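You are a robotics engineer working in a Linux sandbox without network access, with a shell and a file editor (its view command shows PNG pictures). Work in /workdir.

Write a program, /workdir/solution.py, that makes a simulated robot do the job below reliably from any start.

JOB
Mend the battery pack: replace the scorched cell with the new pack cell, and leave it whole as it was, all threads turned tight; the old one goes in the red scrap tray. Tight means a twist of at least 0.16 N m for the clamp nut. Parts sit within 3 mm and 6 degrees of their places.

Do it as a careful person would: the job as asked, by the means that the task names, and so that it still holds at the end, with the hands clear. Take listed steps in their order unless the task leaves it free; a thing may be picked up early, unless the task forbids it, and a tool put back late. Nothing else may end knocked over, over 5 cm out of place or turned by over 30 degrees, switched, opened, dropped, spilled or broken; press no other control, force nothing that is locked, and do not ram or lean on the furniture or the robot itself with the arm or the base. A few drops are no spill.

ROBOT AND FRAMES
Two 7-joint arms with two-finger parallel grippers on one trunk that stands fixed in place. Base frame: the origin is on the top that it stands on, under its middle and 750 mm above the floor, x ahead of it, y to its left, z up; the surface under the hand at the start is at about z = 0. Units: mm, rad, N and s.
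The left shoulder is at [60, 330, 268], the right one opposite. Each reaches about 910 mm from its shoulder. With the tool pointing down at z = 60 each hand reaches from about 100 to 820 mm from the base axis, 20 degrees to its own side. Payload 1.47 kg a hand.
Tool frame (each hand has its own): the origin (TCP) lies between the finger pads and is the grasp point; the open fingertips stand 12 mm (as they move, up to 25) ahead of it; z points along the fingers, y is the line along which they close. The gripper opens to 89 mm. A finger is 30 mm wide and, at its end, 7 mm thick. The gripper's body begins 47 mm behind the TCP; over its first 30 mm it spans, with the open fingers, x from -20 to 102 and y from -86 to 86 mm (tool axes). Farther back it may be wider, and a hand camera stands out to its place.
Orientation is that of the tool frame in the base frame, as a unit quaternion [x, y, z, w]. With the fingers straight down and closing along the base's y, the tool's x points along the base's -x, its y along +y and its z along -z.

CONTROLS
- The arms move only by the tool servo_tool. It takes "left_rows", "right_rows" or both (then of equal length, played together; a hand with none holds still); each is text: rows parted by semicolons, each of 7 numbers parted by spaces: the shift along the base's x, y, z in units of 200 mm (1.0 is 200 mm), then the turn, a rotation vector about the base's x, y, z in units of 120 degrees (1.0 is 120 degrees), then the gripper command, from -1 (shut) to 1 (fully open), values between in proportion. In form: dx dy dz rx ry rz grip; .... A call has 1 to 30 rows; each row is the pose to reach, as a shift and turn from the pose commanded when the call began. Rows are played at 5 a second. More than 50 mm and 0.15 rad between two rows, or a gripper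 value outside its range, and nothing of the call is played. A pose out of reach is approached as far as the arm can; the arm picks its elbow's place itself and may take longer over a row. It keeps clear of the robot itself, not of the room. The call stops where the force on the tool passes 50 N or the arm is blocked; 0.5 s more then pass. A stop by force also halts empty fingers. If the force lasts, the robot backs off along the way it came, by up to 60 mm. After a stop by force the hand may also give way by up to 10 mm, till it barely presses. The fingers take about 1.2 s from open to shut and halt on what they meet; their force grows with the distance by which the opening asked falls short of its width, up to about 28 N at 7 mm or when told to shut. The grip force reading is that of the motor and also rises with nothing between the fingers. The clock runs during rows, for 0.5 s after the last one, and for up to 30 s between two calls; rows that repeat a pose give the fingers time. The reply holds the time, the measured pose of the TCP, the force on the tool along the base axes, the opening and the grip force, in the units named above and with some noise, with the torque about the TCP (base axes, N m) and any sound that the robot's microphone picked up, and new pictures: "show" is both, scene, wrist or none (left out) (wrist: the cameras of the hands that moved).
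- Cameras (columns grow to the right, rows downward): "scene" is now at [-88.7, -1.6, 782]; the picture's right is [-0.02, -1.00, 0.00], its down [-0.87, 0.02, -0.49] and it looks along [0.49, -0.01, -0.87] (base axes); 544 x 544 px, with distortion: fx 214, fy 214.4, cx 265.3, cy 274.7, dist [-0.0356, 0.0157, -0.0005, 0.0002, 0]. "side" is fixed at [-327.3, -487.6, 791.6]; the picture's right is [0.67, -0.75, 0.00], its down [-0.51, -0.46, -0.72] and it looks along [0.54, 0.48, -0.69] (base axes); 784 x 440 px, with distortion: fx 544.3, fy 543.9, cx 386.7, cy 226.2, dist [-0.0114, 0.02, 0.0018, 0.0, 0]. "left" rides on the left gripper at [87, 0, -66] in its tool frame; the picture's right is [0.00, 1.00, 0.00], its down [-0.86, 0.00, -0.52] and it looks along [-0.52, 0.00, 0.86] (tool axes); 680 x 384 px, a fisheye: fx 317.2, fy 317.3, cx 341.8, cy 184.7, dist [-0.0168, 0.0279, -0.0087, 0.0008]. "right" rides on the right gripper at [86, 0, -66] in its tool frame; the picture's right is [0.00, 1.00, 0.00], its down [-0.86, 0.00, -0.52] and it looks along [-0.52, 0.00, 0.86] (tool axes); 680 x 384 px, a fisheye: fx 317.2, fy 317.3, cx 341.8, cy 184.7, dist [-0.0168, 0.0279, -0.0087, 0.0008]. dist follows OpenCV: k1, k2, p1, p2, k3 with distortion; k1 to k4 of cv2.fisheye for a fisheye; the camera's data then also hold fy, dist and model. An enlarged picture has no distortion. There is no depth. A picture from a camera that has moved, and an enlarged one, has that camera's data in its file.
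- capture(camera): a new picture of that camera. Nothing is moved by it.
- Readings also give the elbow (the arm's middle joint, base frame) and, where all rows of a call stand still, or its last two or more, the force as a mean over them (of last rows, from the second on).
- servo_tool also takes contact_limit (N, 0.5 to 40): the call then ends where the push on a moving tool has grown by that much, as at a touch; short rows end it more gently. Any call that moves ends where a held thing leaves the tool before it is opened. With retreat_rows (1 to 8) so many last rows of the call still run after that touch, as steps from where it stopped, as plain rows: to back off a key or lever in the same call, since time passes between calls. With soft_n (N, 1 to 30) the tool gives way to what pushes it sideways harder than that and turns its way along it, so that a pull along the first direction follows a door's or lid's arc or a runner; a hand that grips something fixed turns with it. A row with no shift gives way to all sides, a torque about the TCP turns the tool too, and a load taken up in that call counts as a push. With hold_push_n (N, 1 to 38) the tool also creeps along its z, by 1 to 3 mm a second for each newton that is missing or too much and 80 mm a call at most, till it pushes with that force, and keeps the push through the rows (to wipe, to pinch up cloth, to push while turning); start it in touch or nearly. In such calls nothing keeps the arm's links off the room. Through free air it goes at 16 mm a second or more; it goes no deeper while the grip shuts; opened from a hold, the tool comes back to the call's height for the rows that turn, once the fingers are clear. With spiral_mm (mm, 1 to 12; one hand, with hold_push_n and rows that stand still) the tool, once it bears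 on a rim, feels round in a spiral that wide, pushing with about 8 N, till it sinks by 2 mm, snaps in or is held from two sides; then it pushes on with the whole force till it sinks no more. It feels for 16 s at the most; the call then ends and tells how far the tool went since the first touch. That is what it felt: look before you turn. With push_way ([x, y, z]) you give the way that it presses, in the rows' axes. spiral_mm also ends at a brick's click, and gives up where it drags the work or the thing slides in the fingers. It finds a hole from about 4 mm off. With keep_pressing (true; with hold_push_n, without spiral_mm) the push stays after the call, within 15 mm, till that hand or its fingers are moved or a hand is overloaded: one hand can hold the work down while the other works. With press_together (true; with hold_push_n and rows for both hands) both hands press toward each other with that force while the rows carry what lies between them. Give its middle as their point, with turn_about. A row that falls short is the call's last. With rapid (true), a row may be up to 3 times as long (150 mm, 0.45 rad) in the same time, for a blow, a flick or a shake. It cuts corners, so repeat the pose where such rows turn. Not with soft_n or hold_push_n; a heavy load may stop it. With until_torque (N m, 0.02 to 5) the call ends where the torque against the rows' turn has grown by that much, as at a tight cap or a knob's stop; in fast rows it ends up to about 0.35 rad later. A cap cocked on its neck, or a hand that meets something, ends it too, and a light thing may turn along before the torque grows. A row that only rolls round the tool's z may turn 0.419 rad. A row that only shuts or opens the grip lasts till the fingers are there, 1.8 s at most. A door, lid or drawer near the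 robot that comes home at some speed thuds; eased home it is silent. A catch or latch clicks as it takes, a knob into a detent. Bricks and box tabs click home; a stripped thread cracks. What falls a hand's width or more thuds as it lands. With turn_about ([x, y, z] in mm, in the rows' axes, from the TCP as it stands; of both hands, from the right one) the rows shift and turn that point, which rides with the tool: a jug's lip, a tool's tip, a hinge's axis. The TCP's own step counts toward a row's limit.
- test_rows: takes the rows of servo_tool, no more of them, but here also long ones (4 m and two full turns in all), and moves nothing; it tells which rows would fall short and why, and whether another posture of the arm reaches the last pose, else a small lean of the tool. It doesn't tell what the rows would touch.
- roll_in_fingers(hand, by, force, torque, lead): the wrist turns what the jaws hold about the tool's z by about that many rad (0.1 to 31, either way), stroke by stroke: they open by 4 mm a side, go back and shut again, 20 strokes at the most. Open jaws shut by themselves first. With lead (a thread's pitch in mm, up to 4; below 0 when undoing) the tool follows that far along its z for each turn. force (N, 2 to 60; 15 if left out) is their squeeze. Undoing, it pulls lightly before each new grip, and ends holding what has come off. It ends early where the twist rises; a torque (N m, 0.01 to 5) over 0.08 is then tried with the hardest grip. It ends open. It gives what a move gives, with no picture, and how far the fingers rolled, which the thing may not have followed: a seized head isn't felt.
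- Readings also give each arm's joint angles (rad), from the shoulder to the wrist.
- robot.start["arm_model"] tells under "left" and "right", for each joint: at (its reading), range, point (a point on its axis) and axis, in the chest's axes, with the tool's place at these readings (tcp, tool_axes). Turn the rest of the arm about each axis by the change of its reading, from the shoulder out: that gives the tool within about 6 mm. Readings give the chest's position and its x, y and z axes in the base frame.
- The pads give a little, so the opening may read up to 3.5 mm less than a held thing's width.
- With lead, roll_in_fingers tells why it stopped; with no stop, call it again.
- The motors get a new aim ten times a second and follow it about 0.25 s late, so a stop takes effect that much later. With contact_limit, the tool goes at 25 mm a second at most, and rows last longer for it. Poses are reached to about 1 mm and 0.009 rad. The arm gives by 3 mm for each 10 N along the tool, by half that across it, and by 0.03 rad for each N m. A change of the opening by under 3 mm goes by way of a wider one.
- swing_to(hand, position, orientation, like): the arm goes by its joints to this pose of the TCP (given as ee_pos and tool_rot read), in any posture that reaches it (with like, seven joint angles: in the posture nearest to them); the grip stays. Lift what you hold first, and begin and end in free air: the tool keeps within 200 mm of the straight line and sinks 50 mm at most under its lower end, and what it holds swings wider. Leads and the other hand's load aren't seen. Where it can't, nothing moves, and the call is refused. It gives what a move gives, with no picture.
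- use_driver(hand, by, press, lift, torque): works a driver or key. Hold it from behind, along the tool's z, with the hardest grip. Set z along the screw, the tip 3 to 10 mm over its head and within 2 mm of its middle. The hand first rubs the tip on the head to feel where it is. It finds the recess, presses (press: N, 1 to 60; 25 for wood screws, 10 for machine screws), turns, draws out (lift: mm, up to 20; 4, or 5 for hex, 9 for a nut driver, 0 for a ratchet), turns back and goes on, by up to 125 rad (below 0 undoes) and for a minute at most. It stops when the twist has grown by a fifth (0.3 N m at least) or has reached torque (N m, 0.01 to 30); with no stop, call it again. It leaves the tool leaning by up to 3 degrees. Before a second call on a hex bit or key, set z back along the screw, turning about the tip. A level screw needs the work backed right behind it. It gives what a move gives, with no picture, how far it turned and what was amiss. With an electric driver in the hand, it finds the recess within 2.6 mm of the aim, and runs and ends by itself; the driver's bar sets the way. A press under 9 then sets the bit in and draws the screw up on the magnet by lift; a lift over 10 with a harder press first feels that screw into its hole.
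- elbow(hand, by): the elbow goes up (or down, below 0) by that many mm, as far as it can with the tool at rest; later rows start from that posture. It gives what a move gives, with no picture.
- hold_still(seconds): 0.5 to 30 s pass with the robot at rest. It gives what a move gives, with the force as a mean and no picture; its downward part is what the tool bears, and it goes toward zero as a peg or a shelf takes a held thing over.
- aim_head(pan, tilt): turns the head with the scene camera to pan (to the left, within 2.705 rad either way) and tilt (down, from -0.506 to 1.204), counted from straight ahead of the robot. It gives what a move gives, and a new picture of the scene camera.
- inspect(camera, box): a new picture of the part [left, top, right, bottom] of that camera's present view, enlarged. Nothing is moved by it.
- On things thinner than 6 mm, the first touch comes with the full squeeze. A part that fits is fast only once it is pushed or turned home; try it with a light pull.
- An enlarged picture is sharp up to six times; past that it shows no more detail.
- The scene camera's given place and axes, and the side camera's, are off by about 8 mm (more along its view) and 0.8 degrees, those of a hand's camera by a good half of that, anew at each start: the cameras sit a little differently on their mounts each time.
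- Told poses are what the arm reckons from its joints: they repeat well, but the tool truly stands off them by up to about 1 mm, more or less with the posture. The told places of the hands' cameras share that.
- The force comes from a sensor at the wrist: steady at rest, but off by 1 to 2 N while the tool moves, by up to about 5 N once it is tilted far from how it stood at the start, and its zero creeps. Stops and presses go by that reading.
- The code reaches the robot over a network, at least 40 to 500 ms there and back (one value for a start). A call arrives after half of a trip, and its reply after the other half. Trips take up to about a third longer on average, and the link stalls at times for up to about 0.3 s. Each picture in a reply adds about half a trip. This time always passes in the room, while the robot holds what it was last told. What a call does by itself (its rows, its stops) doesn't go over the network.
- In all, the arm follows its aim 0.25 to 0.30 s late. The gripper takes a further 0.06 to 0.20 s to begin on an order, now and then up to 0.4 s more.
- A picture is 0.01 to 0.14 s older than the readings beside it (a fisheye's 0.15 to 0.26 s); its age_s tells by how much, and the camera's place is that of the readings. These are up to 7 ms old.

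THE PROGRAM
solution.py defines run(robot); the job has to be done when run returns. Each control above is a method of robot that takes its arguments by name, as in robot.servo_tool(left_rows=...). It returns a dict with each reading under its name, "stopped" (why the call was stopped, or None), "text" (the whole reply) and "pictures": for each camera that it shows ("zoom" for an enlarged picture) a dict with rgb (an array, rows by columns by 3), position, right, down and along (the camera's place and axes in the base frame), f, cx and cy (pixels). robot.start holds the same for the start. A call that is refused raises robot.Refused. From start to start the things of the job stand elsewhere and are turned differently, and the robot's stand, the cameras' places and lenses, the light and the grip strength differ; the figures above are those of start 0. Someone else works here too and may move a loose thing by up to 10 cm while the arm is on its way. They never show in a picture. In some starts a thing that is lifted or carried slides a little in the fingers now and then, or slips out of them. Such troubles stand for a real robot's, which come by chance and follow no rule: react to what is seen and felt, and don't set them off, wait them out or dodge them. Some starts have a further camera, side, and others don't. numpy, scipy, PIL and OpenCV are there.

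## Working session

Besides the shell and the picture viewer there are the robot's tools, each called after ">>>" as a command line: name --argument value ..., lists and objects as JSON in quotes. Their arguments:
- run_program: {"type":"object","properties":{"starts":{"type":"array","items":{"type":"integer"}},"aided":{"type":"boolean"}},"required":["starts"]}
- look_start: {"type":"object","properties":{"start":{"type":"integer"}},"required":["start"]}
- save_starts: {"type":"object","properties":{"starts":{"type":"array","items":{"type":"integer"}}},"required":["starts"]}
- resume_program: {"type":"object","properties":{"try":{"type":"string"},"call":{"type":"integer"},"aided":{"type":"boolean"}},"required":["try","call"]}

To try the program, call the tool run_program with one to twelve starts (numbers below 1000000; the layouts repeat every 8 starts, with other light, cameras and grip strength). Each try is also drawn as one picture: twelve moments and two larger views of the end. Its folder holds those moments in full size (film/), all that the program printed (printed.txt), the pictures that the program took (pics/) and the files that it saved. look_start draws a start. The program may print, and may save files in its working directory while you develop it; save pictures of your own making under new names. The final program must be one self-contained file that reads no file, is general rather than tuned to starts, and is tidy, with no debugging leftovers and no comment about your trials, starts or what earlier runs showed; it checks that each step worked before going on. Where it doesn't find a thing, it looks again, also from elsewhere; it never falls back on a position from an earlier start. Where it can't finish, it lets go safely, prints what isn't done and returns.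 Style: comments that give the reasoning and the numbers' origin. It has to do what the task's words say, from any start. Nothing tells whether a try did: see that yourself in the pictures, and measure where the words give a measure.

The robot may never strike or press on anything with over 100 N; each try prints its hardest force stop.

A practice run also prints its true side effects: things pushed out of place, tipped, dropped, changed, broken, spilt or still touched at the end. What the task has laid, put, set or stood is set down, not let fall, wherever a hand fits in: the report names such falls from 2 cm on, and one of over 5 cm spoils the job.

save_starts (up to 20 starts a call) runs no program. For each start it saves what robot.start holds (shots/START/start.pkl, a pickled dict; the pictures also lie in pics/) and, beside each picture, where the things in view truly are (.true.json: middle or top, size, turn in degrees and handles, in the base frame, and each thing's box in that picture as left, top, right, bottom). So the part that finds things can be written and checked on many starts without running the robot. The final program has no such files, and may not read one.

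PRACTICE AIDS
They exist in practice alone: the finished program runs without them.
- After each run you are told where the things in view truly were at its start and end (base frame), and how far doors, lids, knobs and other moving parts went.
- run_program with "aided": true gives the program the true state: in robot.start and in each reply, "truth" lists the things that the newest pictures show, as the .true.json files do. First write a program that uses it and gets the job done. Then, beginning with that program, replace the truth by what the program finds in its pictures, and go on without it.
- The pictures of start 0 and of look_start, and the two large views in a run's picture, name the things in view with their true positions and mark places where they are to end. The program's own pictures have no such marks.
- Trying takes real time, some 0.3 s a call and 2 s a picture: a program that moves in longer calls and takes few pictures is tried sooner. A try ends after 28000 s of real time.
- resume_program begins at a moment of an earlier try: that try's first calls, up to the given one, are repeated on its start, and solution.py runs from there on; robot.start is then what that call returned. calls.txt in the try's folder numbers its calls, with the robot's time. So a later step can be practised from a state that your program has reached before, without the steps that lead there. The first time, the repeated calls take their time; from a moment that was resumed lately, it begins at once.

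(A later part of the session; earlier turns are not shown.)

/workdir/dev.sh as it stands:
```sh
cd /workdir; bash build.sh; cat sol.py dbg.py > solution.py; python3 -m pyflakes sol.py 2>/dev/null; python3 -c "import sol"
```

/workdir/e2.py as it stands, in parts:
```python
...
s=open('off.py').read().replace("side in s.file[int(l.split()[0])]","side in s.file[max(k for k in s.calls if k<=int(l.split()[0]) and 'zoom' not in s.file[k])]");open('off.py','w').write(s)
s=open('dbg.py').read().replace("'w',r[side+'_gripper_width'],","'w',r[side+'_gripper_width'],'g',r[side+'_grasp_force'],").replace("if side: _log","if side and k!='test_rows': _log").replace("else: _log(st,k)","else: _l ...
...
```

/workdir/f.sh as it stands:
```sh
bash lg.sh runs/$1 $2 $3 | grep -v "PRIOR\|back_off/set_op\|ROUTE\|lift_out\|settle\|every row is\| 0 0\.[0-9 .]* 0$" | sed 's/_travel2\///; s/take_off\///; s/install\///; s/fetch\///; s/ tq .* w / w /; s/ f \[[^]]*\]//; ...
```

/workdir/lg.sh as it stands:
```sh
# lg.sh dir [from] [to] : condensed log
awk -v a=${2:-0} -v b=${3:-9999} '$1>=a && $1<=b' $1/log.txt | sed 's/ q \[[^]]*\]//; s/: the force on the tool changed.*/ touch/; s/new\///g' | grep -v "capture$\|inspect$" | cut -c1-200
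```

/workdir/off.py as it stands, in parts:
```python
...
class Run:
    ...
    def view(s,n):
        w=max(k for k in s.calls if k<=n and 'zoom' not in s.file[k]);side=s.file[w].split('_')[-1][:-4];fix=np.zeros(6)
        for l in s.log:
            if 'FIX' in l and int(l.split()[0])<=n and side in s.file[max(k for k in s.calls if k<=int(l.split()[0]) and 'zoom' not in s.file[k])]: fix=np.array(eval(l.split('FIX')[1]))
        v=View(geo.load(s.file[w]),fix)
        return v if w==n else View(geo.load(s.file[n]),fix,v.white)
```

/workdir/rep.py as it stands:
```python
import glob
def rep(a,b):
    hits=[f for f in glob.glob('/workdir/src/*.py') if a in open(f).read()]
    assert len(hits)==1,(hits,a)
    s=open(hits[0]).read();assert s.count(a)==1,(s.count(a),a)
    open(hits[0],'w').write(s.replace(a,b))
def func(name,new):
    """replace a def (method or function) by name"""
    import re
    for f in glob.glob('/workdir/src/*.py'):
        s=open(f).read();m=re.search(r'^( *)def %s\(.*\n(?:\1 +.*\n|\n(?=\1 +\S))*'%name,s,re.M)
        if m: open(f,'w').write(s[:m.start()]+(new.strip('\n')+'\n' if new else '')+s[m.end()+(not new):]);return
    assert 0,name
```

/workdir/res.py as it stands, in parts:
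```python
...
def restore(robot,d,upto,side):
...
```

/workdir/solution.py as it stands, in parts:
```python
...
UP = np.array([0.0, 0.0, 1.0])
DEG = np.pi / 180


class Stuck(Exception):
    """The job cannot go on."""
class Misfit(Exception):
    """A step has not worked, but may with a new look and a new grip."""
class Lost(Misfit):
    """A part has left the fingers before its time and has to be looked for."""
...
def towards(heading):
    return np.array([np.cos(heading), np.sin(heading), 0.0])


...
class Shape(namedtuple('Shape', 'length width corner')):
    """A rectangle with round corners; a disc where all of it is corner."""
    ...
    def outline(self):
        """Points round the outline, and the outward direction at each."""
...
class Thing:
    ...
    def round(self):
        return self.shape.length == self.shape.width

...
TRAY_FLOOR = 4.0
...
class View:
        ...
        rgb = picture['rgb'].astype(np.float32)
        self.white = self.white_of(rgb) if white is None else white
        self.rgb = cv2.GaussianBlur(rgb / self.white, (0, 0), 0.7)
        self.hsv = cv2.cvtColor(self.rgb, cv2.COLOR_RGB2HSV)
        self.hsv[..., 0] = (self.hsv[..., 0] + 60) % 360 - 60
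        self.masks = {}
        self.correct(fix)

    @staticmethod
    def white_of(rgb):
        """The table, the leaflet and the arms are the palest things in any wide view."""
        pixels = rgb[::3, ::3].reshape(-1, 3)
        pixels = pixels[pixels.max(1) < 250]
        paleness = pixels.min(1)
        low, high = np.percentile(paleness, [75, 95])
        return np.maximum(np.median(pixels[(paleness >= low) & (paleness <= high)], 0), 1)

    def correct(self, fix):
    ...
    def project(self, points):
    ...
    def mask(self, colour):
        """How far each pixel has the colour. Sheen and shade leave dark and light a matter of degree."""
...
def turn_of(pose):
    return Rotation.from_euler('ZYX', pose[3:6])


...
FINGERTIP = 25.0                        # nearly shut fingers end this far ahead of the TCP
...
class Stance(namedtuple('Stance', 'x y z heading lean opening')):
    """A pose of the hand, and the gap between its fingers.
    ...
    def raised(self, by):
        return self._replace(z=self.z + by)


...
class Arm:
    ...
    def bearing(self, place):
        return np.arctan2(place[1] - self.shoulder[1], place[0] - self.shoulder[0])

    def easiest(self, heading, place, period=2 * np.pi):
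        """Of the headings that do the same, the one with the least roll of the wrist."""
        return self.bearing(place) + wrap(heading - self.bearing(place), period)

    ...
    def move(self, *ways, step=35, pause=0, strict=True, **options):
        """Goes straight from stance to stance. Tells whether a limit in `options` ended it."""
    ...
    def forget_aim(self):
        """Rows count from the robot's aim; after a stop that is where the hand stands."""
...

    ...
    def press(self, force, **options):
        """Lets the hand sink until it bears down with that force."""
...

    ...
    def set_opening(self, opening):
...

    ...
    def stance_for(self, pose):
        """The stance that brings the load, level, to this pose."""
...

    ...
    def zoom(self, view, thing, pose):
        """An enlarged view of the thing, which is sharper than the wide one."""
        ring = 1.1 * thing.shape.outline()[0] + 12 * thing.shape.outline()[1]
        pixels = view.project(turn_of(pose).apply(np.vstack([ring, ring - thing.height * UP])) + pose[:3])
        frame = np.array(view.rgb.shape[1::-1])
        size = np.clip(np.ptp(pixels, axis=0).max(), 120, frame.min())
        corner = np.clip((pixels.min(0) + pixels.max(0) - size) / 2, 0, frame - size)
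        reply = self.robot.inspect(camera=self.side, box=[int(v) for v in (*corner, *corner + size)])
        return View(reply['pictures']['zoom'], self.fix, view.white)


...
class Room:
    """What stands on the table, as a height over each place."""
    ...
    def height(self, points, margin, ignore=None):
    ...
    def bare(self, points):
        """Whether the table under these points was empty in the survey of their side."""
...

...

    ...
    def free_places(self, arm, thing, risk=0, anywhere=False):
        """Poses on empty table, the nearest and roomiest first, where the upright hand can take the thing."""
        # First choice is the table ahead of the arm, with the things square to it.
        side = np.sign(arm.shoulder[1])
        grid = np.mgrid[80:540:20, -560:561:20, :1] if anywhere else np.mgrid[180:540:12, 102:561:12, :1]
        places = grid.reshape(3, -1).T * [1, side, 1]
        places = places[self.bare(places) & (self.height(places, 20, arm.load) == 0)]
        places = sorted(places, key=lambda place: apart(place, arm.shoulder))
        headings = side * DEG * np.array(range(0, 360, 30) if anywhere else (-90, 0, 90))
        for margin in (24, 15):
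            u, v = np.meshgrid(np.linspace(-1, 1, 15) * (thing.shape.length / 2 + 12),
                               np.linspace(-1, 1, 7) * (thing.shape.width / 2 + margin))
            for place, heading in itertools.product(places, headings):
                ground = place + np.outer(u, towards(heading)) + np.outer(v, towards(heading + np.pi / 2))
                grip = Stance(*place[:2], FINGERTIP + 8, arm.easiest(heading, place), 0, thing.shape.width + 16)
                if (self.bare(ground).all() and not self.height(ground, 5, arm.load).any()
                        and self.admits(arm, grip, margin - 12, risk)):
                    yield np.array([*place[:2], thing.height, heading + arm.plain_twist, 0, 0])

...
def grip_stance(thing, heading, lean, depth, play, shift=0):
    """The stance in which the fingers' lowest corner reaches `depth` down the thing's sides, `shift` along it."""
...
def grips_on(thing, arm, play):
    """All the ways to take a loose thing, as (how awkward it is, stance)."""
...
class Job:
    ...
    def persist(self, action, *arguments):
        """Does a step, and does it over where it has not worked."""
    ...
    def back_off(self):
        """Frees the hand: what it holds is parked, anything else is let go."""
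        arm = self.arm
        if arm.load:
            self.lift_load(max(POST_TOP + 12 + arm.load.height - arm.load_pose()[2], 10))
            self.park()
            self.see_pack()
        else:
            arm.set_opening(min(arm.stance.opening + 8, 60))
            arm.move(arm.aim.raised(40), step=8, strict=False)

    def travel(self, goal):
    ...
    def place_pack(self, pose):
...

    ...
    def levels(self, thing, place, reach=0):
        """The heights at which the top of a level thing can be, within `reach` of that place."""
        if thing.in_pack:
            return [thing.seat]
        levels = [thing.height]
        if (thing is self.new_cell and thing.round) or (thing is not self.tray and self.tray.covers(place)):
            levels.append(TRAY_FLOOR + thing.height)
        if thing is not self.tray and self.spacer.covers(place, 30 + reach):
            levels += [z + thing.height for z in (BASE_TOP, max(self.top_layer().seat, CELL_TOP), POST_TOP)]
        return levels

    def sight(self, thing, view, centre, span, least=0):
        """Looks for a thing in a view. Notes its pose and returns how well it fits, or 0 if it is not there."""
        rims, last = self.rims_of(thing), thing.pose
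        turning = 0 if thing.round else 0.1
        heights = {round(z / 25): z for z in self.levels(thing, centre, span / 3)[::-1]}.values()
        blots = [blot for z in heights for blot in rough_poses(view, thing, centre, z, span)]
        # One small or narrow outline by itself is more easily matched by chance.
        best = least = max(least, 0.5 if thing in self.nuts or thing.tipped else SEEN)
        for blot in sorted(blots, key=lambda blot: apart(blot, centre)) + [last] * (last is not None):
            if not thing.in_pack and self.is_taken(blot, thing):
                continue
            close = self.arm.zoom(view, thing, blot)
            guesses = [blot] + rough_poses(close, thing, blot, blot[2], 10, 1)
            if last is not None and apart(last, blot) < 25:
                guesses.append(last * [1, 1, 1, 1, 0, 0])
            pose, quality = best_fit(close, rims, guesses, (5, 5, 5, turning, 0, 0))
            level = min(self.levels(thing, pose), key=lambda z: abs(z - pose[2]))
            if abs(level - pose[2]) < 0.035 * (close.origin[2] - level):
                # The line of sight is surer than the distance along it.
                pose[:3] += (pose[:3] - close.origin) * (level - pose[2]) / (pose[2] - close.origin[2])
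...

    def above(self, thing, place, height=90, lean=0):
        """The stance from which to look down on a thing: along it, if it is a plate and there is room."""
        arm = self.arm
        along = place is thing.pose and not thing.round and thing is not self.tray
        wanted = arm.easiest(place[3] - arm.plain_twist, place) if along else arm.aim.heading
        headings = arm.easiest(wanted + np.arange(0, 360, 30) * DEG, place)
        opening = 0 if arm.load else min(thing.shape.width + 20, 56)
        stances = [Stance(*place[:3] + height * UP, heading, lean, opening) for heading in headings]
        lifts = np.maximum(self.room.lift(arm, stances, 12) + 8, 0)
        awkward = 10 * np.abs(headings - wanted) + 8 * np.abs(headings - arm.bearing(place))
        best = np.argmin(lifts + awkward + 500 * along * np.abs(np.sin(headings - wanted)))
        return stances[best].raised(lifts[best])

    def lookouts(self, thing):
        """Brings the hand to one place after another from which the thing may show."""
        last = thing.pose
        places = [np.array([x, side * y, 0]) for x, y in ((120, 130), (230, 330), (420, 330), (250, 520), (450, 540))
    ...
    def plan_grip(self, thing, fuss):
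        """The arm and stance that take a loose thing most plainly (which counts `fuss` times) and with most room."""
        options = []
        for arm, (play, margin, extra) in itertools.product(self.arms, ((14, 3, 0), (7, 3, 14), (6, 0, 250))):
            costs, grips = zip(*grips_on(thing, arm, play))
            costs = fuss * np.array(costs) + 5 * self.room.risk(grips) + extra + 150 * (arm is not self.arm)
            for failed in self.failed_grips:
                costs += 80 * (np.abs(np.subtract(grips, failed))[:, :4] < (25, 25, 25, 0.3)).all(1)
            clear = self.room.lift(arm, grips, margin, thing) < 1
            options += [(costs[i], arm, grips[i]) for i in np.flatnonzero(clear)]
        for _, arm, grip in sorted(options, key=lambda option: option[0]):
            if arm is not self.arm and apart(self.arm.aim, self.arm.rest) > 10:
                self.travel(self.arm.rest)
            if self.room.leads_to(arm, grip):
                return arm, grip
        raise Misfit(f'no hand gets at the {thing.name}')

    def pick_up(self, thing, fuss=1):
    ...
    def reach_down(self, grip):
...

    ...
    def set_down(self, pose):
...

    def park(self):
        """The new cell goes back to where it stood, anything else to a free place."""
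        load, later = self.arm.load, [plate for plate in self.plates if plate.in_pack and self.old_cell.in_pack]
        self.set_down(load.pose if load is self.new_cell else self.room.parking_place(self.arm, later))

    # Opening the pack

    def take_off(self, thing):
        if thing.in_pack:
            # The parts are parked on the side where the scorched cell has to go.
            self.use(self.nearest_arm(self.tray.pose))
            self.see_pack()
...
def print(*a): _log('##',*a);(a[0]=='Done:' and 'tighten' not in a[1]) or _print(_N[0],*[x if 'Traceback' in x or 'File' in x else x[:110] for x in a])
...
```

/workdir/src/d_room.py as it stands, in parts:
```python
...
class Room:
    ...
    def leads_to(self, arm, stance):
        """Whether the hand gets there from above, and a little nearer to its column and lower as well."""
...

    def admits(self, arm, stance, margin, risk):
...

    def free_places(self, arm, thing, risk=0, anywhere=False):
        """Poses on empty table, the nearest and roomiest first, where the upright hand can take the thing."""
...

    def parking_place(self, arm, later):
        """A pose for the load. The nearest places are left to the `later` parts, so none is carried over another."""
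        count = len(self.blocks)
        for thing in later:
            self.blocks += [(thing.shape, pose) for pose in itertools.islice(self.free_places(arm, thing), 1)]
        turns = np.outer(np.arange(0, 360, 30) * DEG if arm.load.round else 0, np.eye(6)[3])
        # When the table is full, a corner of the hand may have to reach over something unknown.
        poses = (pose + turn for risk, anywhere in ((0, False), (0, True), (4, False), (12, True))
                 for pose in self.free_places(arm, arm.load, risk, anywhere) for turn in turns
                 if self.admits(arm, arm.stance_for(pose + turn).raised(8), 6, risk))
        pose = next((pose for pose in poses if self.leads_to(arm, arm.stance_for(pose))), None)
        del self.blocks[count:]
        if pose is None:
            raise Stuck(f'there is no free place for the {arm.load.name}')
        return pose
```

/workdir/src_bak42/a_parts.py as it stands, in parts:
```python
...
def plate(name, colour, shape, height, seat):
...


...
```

```bash
cd /workdir && python3 - <<'E'
from rep import *
rep('''    @staticmethod
    def read(image''','''    def pixels_round(self, thing, pose, margin):
        points, normals = thing.shape.outline()
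        ring = turn_of(pose).apply(points + margin * normals) + pose[:3]
        return np.clip(self.project(np.vstack([ring, ring - thing.height * UP])), -9999, 9999)

    def overlook(self, things):
        """Lets their colour count for so little that they are not taken for something else of that colour."""
        for thing in things:
            hull = cv2.convexHull(self.pixels_round(thing, thing.pose, 4).astype(np.int32))
            cv2.fillConvexPoly(self.mask(thing.rims[0].colour), hull, 0.25)
        return self

    @staticmethod
    def read(image''')
rep('''        ring = 1.1 * thing.shape.outline()[0] + 12 * thing.shape.outline()[1]
        pixels = view.project(turn_of(pose).apply(np.vstack([ring, ring - thing.height * UP])) + pose[:3])
''','''        pixels = view.pixels_round(thing, pose, 12 + thing.shape.length / 20)
''')
rep('''        heights = {round(z / 25)''','''        alike = [self.tray] if thing.fallen and rims[0].colour == 'red' else []
        view.overlook(alike)
        heights = {round(z / 25)''')
rep('close = self.arm.zoom(view, thing, blot)','close = self.arm.zoom(view, thing, blot).overlook(alike)')
rep('''            levels.append(TRAY_FLOOR + thing.height)
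''','''            # A plate is too long to reach a tray's floor.
            levels.append(thing.height + (self.tray.height if thing in self.plates else TRAY_FLOOR))
''')
func('parking_place','''
    def parking_place(self, arm, later=(), risk=0):
        """A pose for the load. The nearest places are left to the `later` parts, so none is carried over another."""
        count = len(self.blocks)
        for thing in later:
            self.blocks += [(thing.shape, pose) for pose in itertools.islice(self.free_places(arm, thing), 1)]
        turns = np.outer(np.arange(0, 360, 30) * DEG if arm.load.round else 0, np.eye(6)[3])
        poses = (pose + turn for anywhere in (False, True) for pose in self.free_places(arm, arm.load, risk, anywhere)
                 for turn in turns if self.admits(arm, arm.stance_for(pose + turn).raised(8), 6, risk))
        pose = next((pose for pose in poses if self.leads_to(arm, arm.stance_for(pose))), None)
        del self.blocks[count:]
        return pose
''')
func('park','''
    def park(self):
        """The new cell goes back to where it stood, anything else to a free place."""
        load, later = self.arm.load, [plate for plate in self.plates if plate.in_pack and self.old_cell.in_pack]
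        # When the table is full, a corner of the hand may have to reach over something unknown.
        for others, risk in ((later, 0), (later, 4), ([], 0), ([], 12)):
            pose = load.pose if load is self.new_cell else self.room.parking_place(self.arm, others, risk)
            if pose is not None:
                return self.set_down(pose)
        raise Stuck(f'there is no free place for the {load.name}')
''')
rep('''                return
            self.park()
''','''                return
            elif not (thing.round or thing.tipped) and self.room.parking_place(self.arm) is None:
                return                  # with no good place to lay it down, it has to go in as it is held
            self.park()
''')
E
tail -c 300 src/d_room.py | cat -A | tail -5; bash dev.sh
cat > x10.py <<'E'
def _run(robot):
    import json
    d,n,side,k,step=json.load(open('/workdir/case.json'))
    j=restore(robot,d,n,side);a=j.arm;t=(j.plates+j.nuts+[j.old_cell,j.new_cell])[k];j.old_cell.station=j.new_cell.station=-13
    t.in_pack=False;t.pose=np.array([*a.aim[:2],a.aim.z-15,a.aim.heading+a.plain_twist,0,0])
    if step=='install': j.old_cell.in_pack=False;j.new_cell.in_pack=t is not j.new_cell
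    if k<4:
        for p in j.plates[:k]: p.in_pack=True
    j.place_pack(j.spacer.pose);first=[1]
    def go():
        if first: first.pop();raise Lost(t,'was lost')
        getattr(j,step)(t)
    try: j.persist(go);print('OK')
    except Stuck as e: print(str(e))
E
cat > case.sh <<'E'
cd /workdir; bash dev.sh; cat res.py x10.py >> solution.py; sed -i "s|json.load(open('/workdir/case.json'))|$1|" solution.py
E
bash case.sh "'048_start73',229,1,1,'take_off'"
```

```text
        pose = next((pose for pose in poses if self.leads_to(arm, arm.stance_for(pose))), None)$
        del self.blocks[count:]$
        return pose$
$
$
```

>>> resume_program --try "048_start73" --call 229 --aided true

```text
start 73: the program ran to its end; ended at 614 s after 60 calls; force stops 0; side effects: none; picture: runs/049_start73/film.png
truly, at the start (base frame, mm): battery pack base middle [131.0, 45.0, 59.0], turned -83.0 degrees; pack cell middle [126.0, 83.0, 42.0], turned -83.0 degrees; pack cell middle [129.0, 58.0, 42.0], turned -83.0 degrees; pack cell middle [170.0, 326.0, 37.0], turned -86.0 degrees; pack cell middle [136.0, 6.0, 42.0], turned -83.0 degrees; cell spacer middle [131.0, 45.0, 60.0], turned -83.0 degrees; copper bus bar middle [131.0, 45.0, 78.0], turned -83.0 degrees; pressure pad middle [131.0, 45.0, 85.0], turned -83.0 degrees; protection board middle [131.0, 45.0, 94.0], turned -83.0 degrees; pack lid middle [131.0, 45.0, 102.0], turned -83.0 degrees; clamp nut middle [123.0, 108.0, 114.0], turned -83.0 degrees; clamp nut middle [139.0, -19.0, 114.0], turned -83.0 degrees; scorched cell middle [132.0, 32.0, 42.0], turned -83.0 degrees; red scrap tray top [189.0, -347.0, 4.0], turned -124.0 degrees; leaflet middle [318.0, 15.0, 133.0],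 turned -90.0 degrees; dust blower middle [328.0, 335.0, 56.0], turned -85.0 degrees
truly, at the end (base frame, mm): 
0 Trying again: the pressure pad was lost
60 OK
```

```bash
cd /workdir && bash f.sh 049_start73 0 60 | grep -v "travel\|back_off"; bash case.sh "'048_start74',286,1,1,'take_off'"
```

```text
0 ## Trying again: the pad was lost
13 SIGHT pad [ 191.37 -285.66 28.43 98.68 -7.65] 0.32 0.47 0.00 0.00 0.00 ERR [-1.63 0.34 -5.57] -1.3 tilt 180
22 SIGHT pad [ 193.16 -285.54 34. 100.11 0. ] 0.24 0.44 0.44 0.23 0.23 ERR [0.16 0.46 0. ] 0.1 tilt 180
33 SIGHT pad [ 193.15 -285.58 34. 100.13 0. ] 0.44 0.44 0.29 0.19 0.41 ERR [0.15 0.42 0. ] 0.1 tilt 180
44 go/pick_up/take/reach_down/feel r [ 191.1 -274.7 55.9] w 40.0  
45 go/pick_up/take/grasp/set_opening r [ 191.1 -274.8 55.9] w 25.9  
53 HOLD pad [ 7.06 -0.04 22.05] [ -0.26 -39.51] 0.62 0.91 0.89 0.22 0.23 ERR [ 0.04 -2.63 -0.18] 0.3 tilt 180
54 go/park/set_down r [ 359.8 -339. 53.9] w 25.9  
55 go/park/set_down/feel r [ 360.3 -339.4 30.1] w 25.9 stopped in row 14 (right hand) touch
56 go/park/set_down/release/set_opening r [ 360.3 -339.4 30.1] w 34.0  
57 go/park/set_down r [ 359.9 -339.2 59.6] w 34.0  
60 SIGHT pad [ 360.33 -327.6 8. 270.32 -0. ] 0.97 0.97 0.97 0.96 ERR [0.33 0.4 0. ] 0.3 tilt 180
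60 ## OK
```

>>> resume_program --try "048_start74" --call 286 --aided true

```text
start 74: the program ran to its end; ended at 620 s after 40 calls; force stops 0; side effects: none; picture: runs/050_start74/film.png
truly, at the start (base frame, mm): battery pack base middle [139.0, 31.0, 59.0], turned -95.0 degrees; pack cell middle [142.0, 70.0, 42.0], turned -95.0 degrees; pack cell middle [140.0, 44.0, 42.0], turned -95.0 degrees; pack cell middle [200.0, 304.0, 37.0], turned -57.0 degrees; pack cell middle [135.0, -8.0, 42.0], turned -95.0 degrees; cell spacer middle [139.0, 31.0, 60.0], turned -95.0 degrees; copper bus bar middle [139.0, 31.0, 78.0], turned -95.0 degrees; pressure pad middle [139.0, 31.0, 85.0], turned -95.0 degrees; protection board middle [139.0, 31.0, 94.0], turned -95.0 degrees; pack lid middle [139.0, 31.0, 102.0], turned -95.0 degrees; clamp nut middle [145.0, 95.0, 114.0], turned -95.0 degrees; clamp nut middle [133.0, -33.0, 114.0], turned -95.0 degrees; scorched cell middle [137.0, 18.0, 42.0], turned -95.0 degrees; red scrap tray top [210.0, -330.0, 4.0], turned -106.0 degrees; dust blower middle [328.0, 335.0, 56.0], turned -85.0 degrees; leaflet middle [318.0, 15.0, 133.0], turned -90.0 degrees
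truly, at the end (base frame, mm): battery pack base middle [138.0, 30.0, 59.0], turned -95.0 degrees; pack cell middle [142.0, 69.0, 43.0], turned -95.0 degrees; pack cell middle [140.0, 43.0, 43.0], turned -95.0 degrees; pack cell middle [200.0, 304.0, 37.0], turned -57.0 degrees; pack cell middle [135.0, -9.0, 43.0], turned -95.0 degrees; cell spacer middle [139.0, 30.0, 60.0], turned -95.0 degrees; copper bus bar middle [139.0, 30.0, 78.0], turned -95.0 degrees; pressure pad middle [312.0, -326.0, 4.0], turned -90.0 degrees; protection board middle [372.0, -329.0, 6.0], turned -89.0 degrees; pack lid middle [445.0, -533.0, 5.0], turned 90.0 degrees; clamp nut middle [384.0, -439.0, 8.0], turned 77.0 degrees; clamp nut middle [504.0, -474.0, 8.0], turned -102.0 degrees; scorched cell middle [137.0, 17.0, 43.0], turned -95.0 degrees; red scrap tray top [211.0, -330.0, 4.0], turned -106.0 degrees; scrap tray middle [211.0, -330.0, 13.0], turned -106.0 degrees; cloth tray middle [543.0, -255.0, 11.0], turned -90.0 degrees
0 Trying again: the pressure pad was lost
40 OK
```

```bash
cd /workdir && for f in $(grep -l "has been moved" runs/0[0-4]*/log.txt); do grep -B14 -A14 -m1 "has been moved" $f | grep "SIGHT\|moved" | cut -c1-75 | sed "s|^|${f:5:11} |"; done | grep -v "^04[78]\|^03[4-9]" | head -60; python3 - <<'E'
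import glob,re,numpy as np
# any jump of a loose thing between sightings, in whole runs
for f in sorted(glob.glob('/workdir/runs/0[1-4]*/log.txt')):
    L=open(f).read()
    if 'INJECT' in L or L.count('\n')<500: continue
    last={};out=[]
    for l in L.split('\n'):
        if 'release' in l or 'slipped' in l: last.pop(held,None) if 'held' in dir() else 0
        m=re.search(r'SIGHT (.*?) \[(.*?)\]',l)
        if m:
            p=np.array(m.group(2).split(),float);n=m.group(1)
            if n in last and 15<np.hypot(*(p-last[n])[:2])<110 and abs(p[2]-last[n][2])<6: out.append((n,last[n][:2].round(),p[:2].round()))
            last[n]=p
    print(f[14:25],out,L.count('slipped out'))
E
```

```text
023_start33 207 t501 SIGHT spacer [130.5 45. 64. 96.6 0. ] 0.69 0.69 0.69 0.62 ERR [-0.
023_start33 210 t506 SIGHT new cell [169.1 326.9 65. 0. 0. ] 0.69 0.69 0.69 0.73 ERR [-
023_start33 214 t510 SIGHT new cell False 0.35 0.29 0.35 0.27 0.40 0.40 0.40 0.19 False
023_start33 214 t510 ## the new cell has been moved
023_start33 219 t518 SIGHT new cell [170.2 326.5 69. 0. 0. ] 0.67 0.67 0.67 0.60 ERR [0
023_start33 223 t522 SIGHT new cell [171.9 325. 71.4 0. 0. ] 0.40 0.38 0.40 0.23 0.42 0
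023_start36 290 t743 SIGHT pressure pad [135.9 47.9 89. 81.1 0. ] 0.74 0.74 0.73 0.71 E
023_start36 292 t749 SIGHT protection board [ 438.4 -535.4 8. -90. 0. ] 0.67 0.67 0.66 
023_start36 294 t756 SIGHT protection board False 0.00 0.00 0.00 False
023_start36 294 t756 ## the protection board has been moved
023_start36 298 t763 SIGHT protection board [ 517.8 -541.9 17. -90.7 0. ] 0.30 0.39 ERR
023_start36 300 t766 SIGHT protection board [ 520.9 -558. 8. -90.9 0. ] 0.17 0.22 0.18 
023_start36 302 t769 SIGHT protection board [ 521.4 -557.7 8. -90.6 0. ] 0.36 0.36 0.36
027_start38 333 t611 SIGHT scorched cell [128.3 21.7 140. 0. 0. ] 0.21 0.50 0.50 0.50 0
027_start38 344 t617 SIGHT scorched cell [ 79.9 88.2 142.6 0. 0. ] 0.25 0.42 0.25 0.29 
027_start38 344 t617 ## Trying again: the scorched cell has been moved
029_start55 283 t602 SIGHT spacer [128.8 12.7 64. 98.4 0. ] 0.71 0.71 0.71 0.70 ERR [-0
029_start55 286 t609 SIGHT bus bar [ 486.8 -654.1 6. -0.1 0. ] 0.98 0.97 0.95 0.95 ERR 
029_start55 291 t612 SIGHT bus bar [ 535.7 -712.1 6. -0.8 0. ] 0.50 0.58 0.55 0.00 0.00
029_start55 291 t612 ## Trying again: the bus bar has been moved
030_start56 271 t520 SIGHT protection board [ 184.3 -198.4 8. 309. -0. ] 0.36 0.39 0.38
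030_start56 274 t522 SIGHT protection board [ 184.3 -198.2 8. 308.9 -0. ] 0.38 0.40 0.4
030_start56 279 t526 SIGHT protection board False 0.18 0.26 0.26 0.19 0.18 False
030_start56 279 t526 ## Trying again: the protection board has been moved
030_start56 284 t533 SIGHT protection board False 0.33 0.34 0.32 0.33 0.34 False
030_start56 287 t536 SIGHT protection board False 0.18 0.19 0.16 0.17 0.06 False
030_start59 234 t572 SIGHT protection board [220.9 337.4 29.3 247.6 -0. ] 0.31 0.47 0.4
030_start59 240 t584 SIGHT protection board [217.9 327.1 16.4 247.7 -0. ] 0.39 0.41 0.3
030_start59 240 t584 ## Trying again: the protection board has been moved
030_start59 246 t597 SIGHT protection board [219.6 333.1 23. 247.6 -0. ] 0.33 0.43 0.41
046_start70 311 t632 SIGHT bus bar [129.4 45.6 81. 83.9 0. ] 0.93 0.93 0.93 0.95 
046_start70 314 t638 SIGHT pressure pad [ 361.6 -330.6 8. 89.8 0. ] 0.97 0.97 0.94 0.97
046_start70 319 t641 SIGHT pressure pad [ 282.7 -320.7 8. 59.8 0. ] 0.01 0.53 0.00 0.00
046_start70 319 t641 ## Trying again: the pressure pad has been moved
046_start70 324 t648 SIGHT pressure pad [ 279.8 -325.8 8. 59.9 0. ] 0.94 0.94 0.94 0.96
046_start70 328 t650 SIGHT pressure pad [ 279.8 -325.3 8. 59.9 0. ] 1.00 1.00 1.00 1.00
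046_start77 368 t690 SIGHT protection board [139.3 31.2 97. 89.7 0. ] 0.92 0.93 0.92 0.
046_start77 371 t697 SIGHT lid [ 502.8 -533.2 10. 269.4 -0. ] 0.95 0.96 0.95 0.96 
046_start77 375 t700 SIGHT lid [ 571.2 -601. 10. 265.4 -0. ] 0.13 0.66 0.74 
046_start77 375 t700 ## Trying again: the lid has been moved
023_start30 [] 1
023_start33 [] 0
023_start34 [] 0
023_start35 [] 0
023_start36 [] 2
027_start41 [] 0
029_start49 [] 0
029_start50 [] 1
029_start51 [('pressure pad', array([ 510., -533.]), array([ 559., -606.]))] 1
029_start53 [] 1
029_start54 [] 0
041_start62 [] 0
041_start64 [] 0
041_start66 [] 0
041_start67 [] 1
041_start68 [] 1
041_start69 [] 0
046_start70 [('pressure pad', array([ 362., -331.]), array([ 283., -321.]))] 0
046_start71 [] 1
046_start72 [] 0
046_start73 [] 0
046_start74 [] 0
046_start75 [] 0
046_start76 [] 0
046_start77 [('lid', array([ 503., -533.]), array([ 571., -601.]))] 0
```

```bash
cd /workdir && python3 - <<'E'
from rep import *
rep('''        raise Misfit(f'no hand gets at the {thing.name}')
''','''        if not thing.tipped and thing.height < FINGERTIP:
            self.draw_out(thing)
        raise Misfit(f'no hand got round the {thing.name}')

    def drags(self, thing):
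        """The ways, as (from, to), in which the shut fingers can drag a thing to where it can be gripped."""
        arm, room = self.arm, self.room
        grips = [grip for _, grip in grips_on(thing, arm, 14)]
        touches = [grip_stance(thing, arm.easiest(heading, thing.pose), lean * DEG, 0, -thing.shape.width, shift)
                   for shift in np.array([0, -0.2, 0.2, -0.4, 0.4]) * thing.shape.length for lean in (0, 30, -30)
                   for heading in arm.aim.heading + COMPASS]
        outline = turn_of(thing.pose).apply(thing.shape.outline()[0]) + thing.pose[:3]
        for distance, heading in itertools.product((30, 60, 120), thing.pose[3] + COMPASS):
            way = np.linspace(np.zeros(6), [*distance * towards(heading), 0, 0, 0], 7)
            if (room.bare(outline + way[-1, :3]).all() and not room.height(outline + way[2:, None, :3], -3, thing).any()
                    and room.lift(arm, grips + way[-1], 6, thing).min() < 1):
                yield from ((touch, Stance(*touch + way[-1])) for touch in touches
                            if room.lift(arm, touch + way, 3, thing).max() < 1 and room.leads_to(arm, touch))

    def draw_out(self, thing):
        for start, end in itertools.islice(self.drags(thing), 1):
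            self.reach_down(start.raised(3))
            self.arm.press(6)
            self.arm.move(end._replace(z=self.arm.aim.z), step=4, strict=False, hold_push_n=6, push_way=[0, 0, -1])
            self.arm.forget_aim()
            thing.pose[:3] += end.point - start.point
''')
rep('''DEG = np.pi / 180
''','''DEG = np.pi / 180
COMPASS = np.arange(0, 360, 30) * DEG
''')
func('above','''
    def above(self, thing, place, height=90, lean=0):
        """The stance from which to look down on a thing: along it if it is a plate, short of it by a wall."""
        arm = self.arm
        along = place is thing.pose and not thing.round and thing is not self.tray
        wanted = arm.easiest(place[3] - arm.plain_twist, place) if along else arm.aim.heading
        opening = 0 if arm.load else min(thing.shape.width + 20, 56)
        options = []
        for short, heading in itertools.product((0, 60), arm.easiest(wanted + COMPASS, place)):
            stance = Stance(*place[:3] + height * UP - short * towards(arm.bearing(place)), heading, lean, opening)
            lift = max(self.room.lift(arm, stance, 12)[0] + 8, 0)
            awkward = 10 * abs(heading - wanted) + 8 * abs(heading - arm.bearing(place))
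            options.append((lift + awkward + 500 * along * abs(np.sin(heading - wanted)) + 10 * short,
                            stance.raised(lift)))
        return min(options)[1]
''')
rep('np.outer(np.arange(0, 360, 30) * DEG if arm.load.round','np.outer(COMPASS if arm.load.round')
rep('side * DEG * np.array(range(0, 360, 30) if anywhere else (-90, 0, 90))','COMPASS if anywhere else side * np.array([-90, 0, 90]) * DEG')
rep('''        else:
            arm.set_opening(min(arm.stance.opening + 8, 60))
''','''        else:
            if arm.stance.opening > 3:
                arm.set_opening(min(arm.stance.opening + 8, 60))
''')
E
bash case.sh "'046_start77',375,1,3,'install'"; cat >> solution.py <<'E'
_ri=Room.__init__
def _ri2(s,*a): _ri(s,*a);s.blocks.append((Shape(2000,2000,0),(1630,0,2000,0)))
Room.__init__=_ri2
E
```

```text
(no output)
```

>>> resume_program --try "046_start77" --call 375 --aided true

```text
start 77: the program ran to its end; ended at 771 s after 52 calls; force stops 0; side effects: none; picture: runs/051_start77/film.png
truly, at the start (base frame, mm): battery pack base middle [143.0, 35.0, 59.0], turned -93.0 degrees; pack cell middle [145.0, 74.0, 42.0], turned -93.0 degrees; pack cell middle [144.0, 48.0, 42.0], turned -93.0 degrees; pack cell middle [225.0, 306.0, 37.0], turned -77.0 degrees; pack cell middle [141.0, -4.0, 42.0], turned -93.0 degrees; cell spacer middle [143.0, 35.0, 60.0], turned -93.0 degrees; copper bus bar middle [143.0, 35.0, 78.0], turned -93.0 degrees; pressure pad middle [143.0, 35.0, 85.0], turned -93.0 degrees; protection board middle [143.0, 35.0, 94.0], turned -93.0 degrees; pack lid middle [143.0, 35.0, 102.0], turned -93.0 degrees; clamp nut middle [146.0, 99.0, 114.0], turned -93.0 degrees;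 clamp nut middle [140.0, -29.0, 114.0], turned -93.0 degrees; scorched cell middle [143.0, 22.0, 42.0], turned -93.0 degrees; red scrap tray top [225.0, -331.0, 4.0], turned -59.0 degrees; dust blower middle [328.0, 335.0, 56.0], turned -85.0 degrees; leaflet middle [318.0, 15.0, 133.0], turned -90.0 degrees
truly, at the end (base frame, mm): battery pack base middle [140.0, 33.0, 59.0], turned -91.0 degrees; pack cell middle [141.0, 72.0, 43.0], turned -90.0 degrees; pack cell middle [140.0, 46.0, 43.0], turned -90.0 degrees; pack cell middle [140.0, 20.0, 43.0], turned -13.0 degrees; pack cell middle [139.0, -6.0, 43.0], turned -90.0 degrees; cell spacer middle [140.0, 33.0, 60.0], turned -91.0 degrees; copper bus bar middle [140.0, 33.0, 78.0], turned -90.0 degrees; pressure pad middle [140.0, 33.0, 85.0], turned -90.0 degrees; protection board middle [140.0, 32.0, 95.0], turned -91.0 degrees; pack lid middle [140.0, 32.0, 102.0], turned -90.0 degrees; clamp nut middle [228.0, -511.0, 8.0], turned 77.0 degrees; clamp nut middle [290.0, -272.0, 8.0], turned -74.0 degrees; scorched cell middle [226.0, -332.0, 37.0], turned 180.0 degrees; red scrap tray top [225.0, -331.0, 4.0], turned -59.0 degrees; leaflet middle [318.0, 15.0, 133.0], turned -90.0 degrees; output flange middle [28.0, -185.0, 25.0], turned -102.0 degrees
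0 Trying again: the lid was lost
22 Trying again: no hand got round the lid
52 OK
```

```bash
cd /workdir && bash f.sh 051_start77 0 70 | grep -v "travel"; bash case.sh "'048_start70',569,1,1,'install'"
```

```text
0 ## Trying again: the lid was lost
2 back_off r [ 502.3 -534.1 101.7] w 60.0  
6 SIGHT lid [ 571.76 -589.82 10. 265.44 -0. ] 0.39 0.42 0.00 0.00 0.00 ERR [ 0.76 12.18 0. ] 0.4 tilt 0
11 SIGHT lid [ 570.87 -600.99 10. 265.39 -0. ] 0.80 0.78 0.44 0.79 ERR [-0.13 1.01 0. ] 0.4 tilt 0
14 SIGHT lid [ 570.74 -600.79 10. 265.35 -0. ] 0.74 0.74 0.74 0.73 ERR [-0.26 1.21 0. ] 0.4 tilt 0
20 go/pick_up/plan_grip/draw_out/reach_down/feel r [ 563.9 -600. 41.8] w 0.0  
21 go/pick_up/plan_grip/draw_out/press r [ 564.6 -600.8 38.5] w 0.0  
22 go/pick_up/plan_grip/draw_out r [ 540.2 -583.6 38.5] w 0.0  
22 ## Trying again: no hand got round the lid
23 back_off r [ 538.6 -582.3 74.9] w 0.0  
27 SIGHT lid [ 545.12 -584. 10. 263.42 -0. ] 0.91 0.91 0.91 0.92 ERR [ 0.12 -0. 0. ] 0.4 tilt 0
30 SIGHT lid [ 545.24 -583.72 10. 263.48 -0. ] 0.85 0.84 0.84 0.84 ERR [0.24 0.28 0. ] 0.5 tilt 0
36 go/pick_up/take/reach_down/feel r [ 545.5 -583.7 26.8] w 54.0  
37 go/pick_up/take/grasp/set_opening r [ 545.7 -583.7 26.9] w 39.9  
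44 HOLD lid [-0.01 0.09 16.45] [0.07 0. ] 0.88 0.90 0.67 0.52 0.89 ERR [ 0.29 -0.11 -0.15] -0.3 tilt 0
47 go/insert/feel r [139.8 32.3 123.7] w 39.9 stopped in row 17 (right hand) touch
48 go/insert/release/set_opening r [139.9 32.2 123.6] w 48.0  
49 go/insert r [139.5 31.6 154.1] w 48.0  
52 SIGHT lid [139.68 31.45 107. 89.76 0. ] 0.94 0.94 0.94 0.96 ERR [-0.32 -0.55 0. ] -0.2 tilt 0
52 ## OK
```

>>> resume_program --try "048_start70" --call 569 --aided true

```text
start 70: the program ran to its end; ended at 1025 s after 27 calls; force stops 0; side effects: kit blower tipped; kit blower was pushed out of place; picture: runs/052_start70/film.png
truly, at the start (base frame, mm): battery pack base middle [131.0, 42.0, 59.0], turned -96.0 degrees; pack cell middle [135.0, 80.0, 42.0], turned -96.0 degrees; pack cell middle [132.0, 55.0, 42.0], turned -96.0 degrees; pack cell middle [224.0, 338.0, 37.0], turned -88.0 degrees; pack cell middle [127.0, 3.0, 42.0], turned -96.0 degrees; cell spacer middle [131.0, 42.0, 60.0], turned -96.0 degrees; copper bus bar middle [131.0, 42.0, 78.0], turned -96.0 degrees; pressure pad middle [131.0, 42.0, 85.0], turned -96.0 degrees; protection board middle [131.0, 42.0, 94.0], turned -96.0 degrees; pack lid middle [131.0, 42.0, 102.0], turned -96.0 degrees; clamp nut middle [137.0, 105.0, 114.0], turned -96.0 degrees; clamp nut middle [124.0, -22.0, 114.0], turned -96.0 degrees; scorched cell middle [129.0, 29.0, 42.0], turned -96.0 degrees; red scrap tray top [200.0, -299.0, 4.0], turned -116.0 degrees; dust blower middle [328.0, 335.0, 56.0], turned -85.0 degrees; leaflet middle [318.0, 15.0, 133.0], turned -90.0 degrees
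truly, at the end (base frame, mm): battery pack base middle [130.0, 41.0, 59.0], turned -95.0 degrees; pack cell middle [134.0, 80.0, 43.0], turned -95.0 degrees; pack cell middle [132.0, 54.0, 43.0], turned -95.0 degrees; pack cell middle [129.0, 29.0, 43.0], turned -48.0 degrees; pack cell middle [127.0, 3.0, 43.0], turned -95.0 degrees; cell spacer middle [130.0, 41.0, 60.0], turned -96.0 degrees; copper bus bar middle [130.0, 41.0, 78.0], turned -96.0 degrees; pressure pad middle [192.0, -6.0, 4.0], turned -106.0 degrees; protection board middle [432.0, -546.0, 6.0], turned 90.0 degrees; pack lid middle [505.0, -534.0, 5.0], turned 90.0 degrees; clamp nut middle [288.0, -414.0, 8.0], turned 76.0 degrees; clamp nut middle [264.0, -461.0, 8.0], turned 78.0 degrees; scorched cell middle [198.0, -300.0, 37.0], turned -167.0 degrees; red scrap tray top [200.0, -299.0, 4.0], turned -116.0 degrees; leaflet middle [321.0, 17.0, 133.0], turned -89.0 degrees; output flange middle [28.0, -185.0, 25.0], turned -102.0 degrees
0 Trying again: the pressure pad was lost
12 Trying again: no hand got round the pressure pad
17 Trying again: no hand got round the pressure pad
22 Trying again: no hand got round the pressure pad
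27 Trying again: no hand got round the pressure pad
27 it did not work in 5 attempts
```

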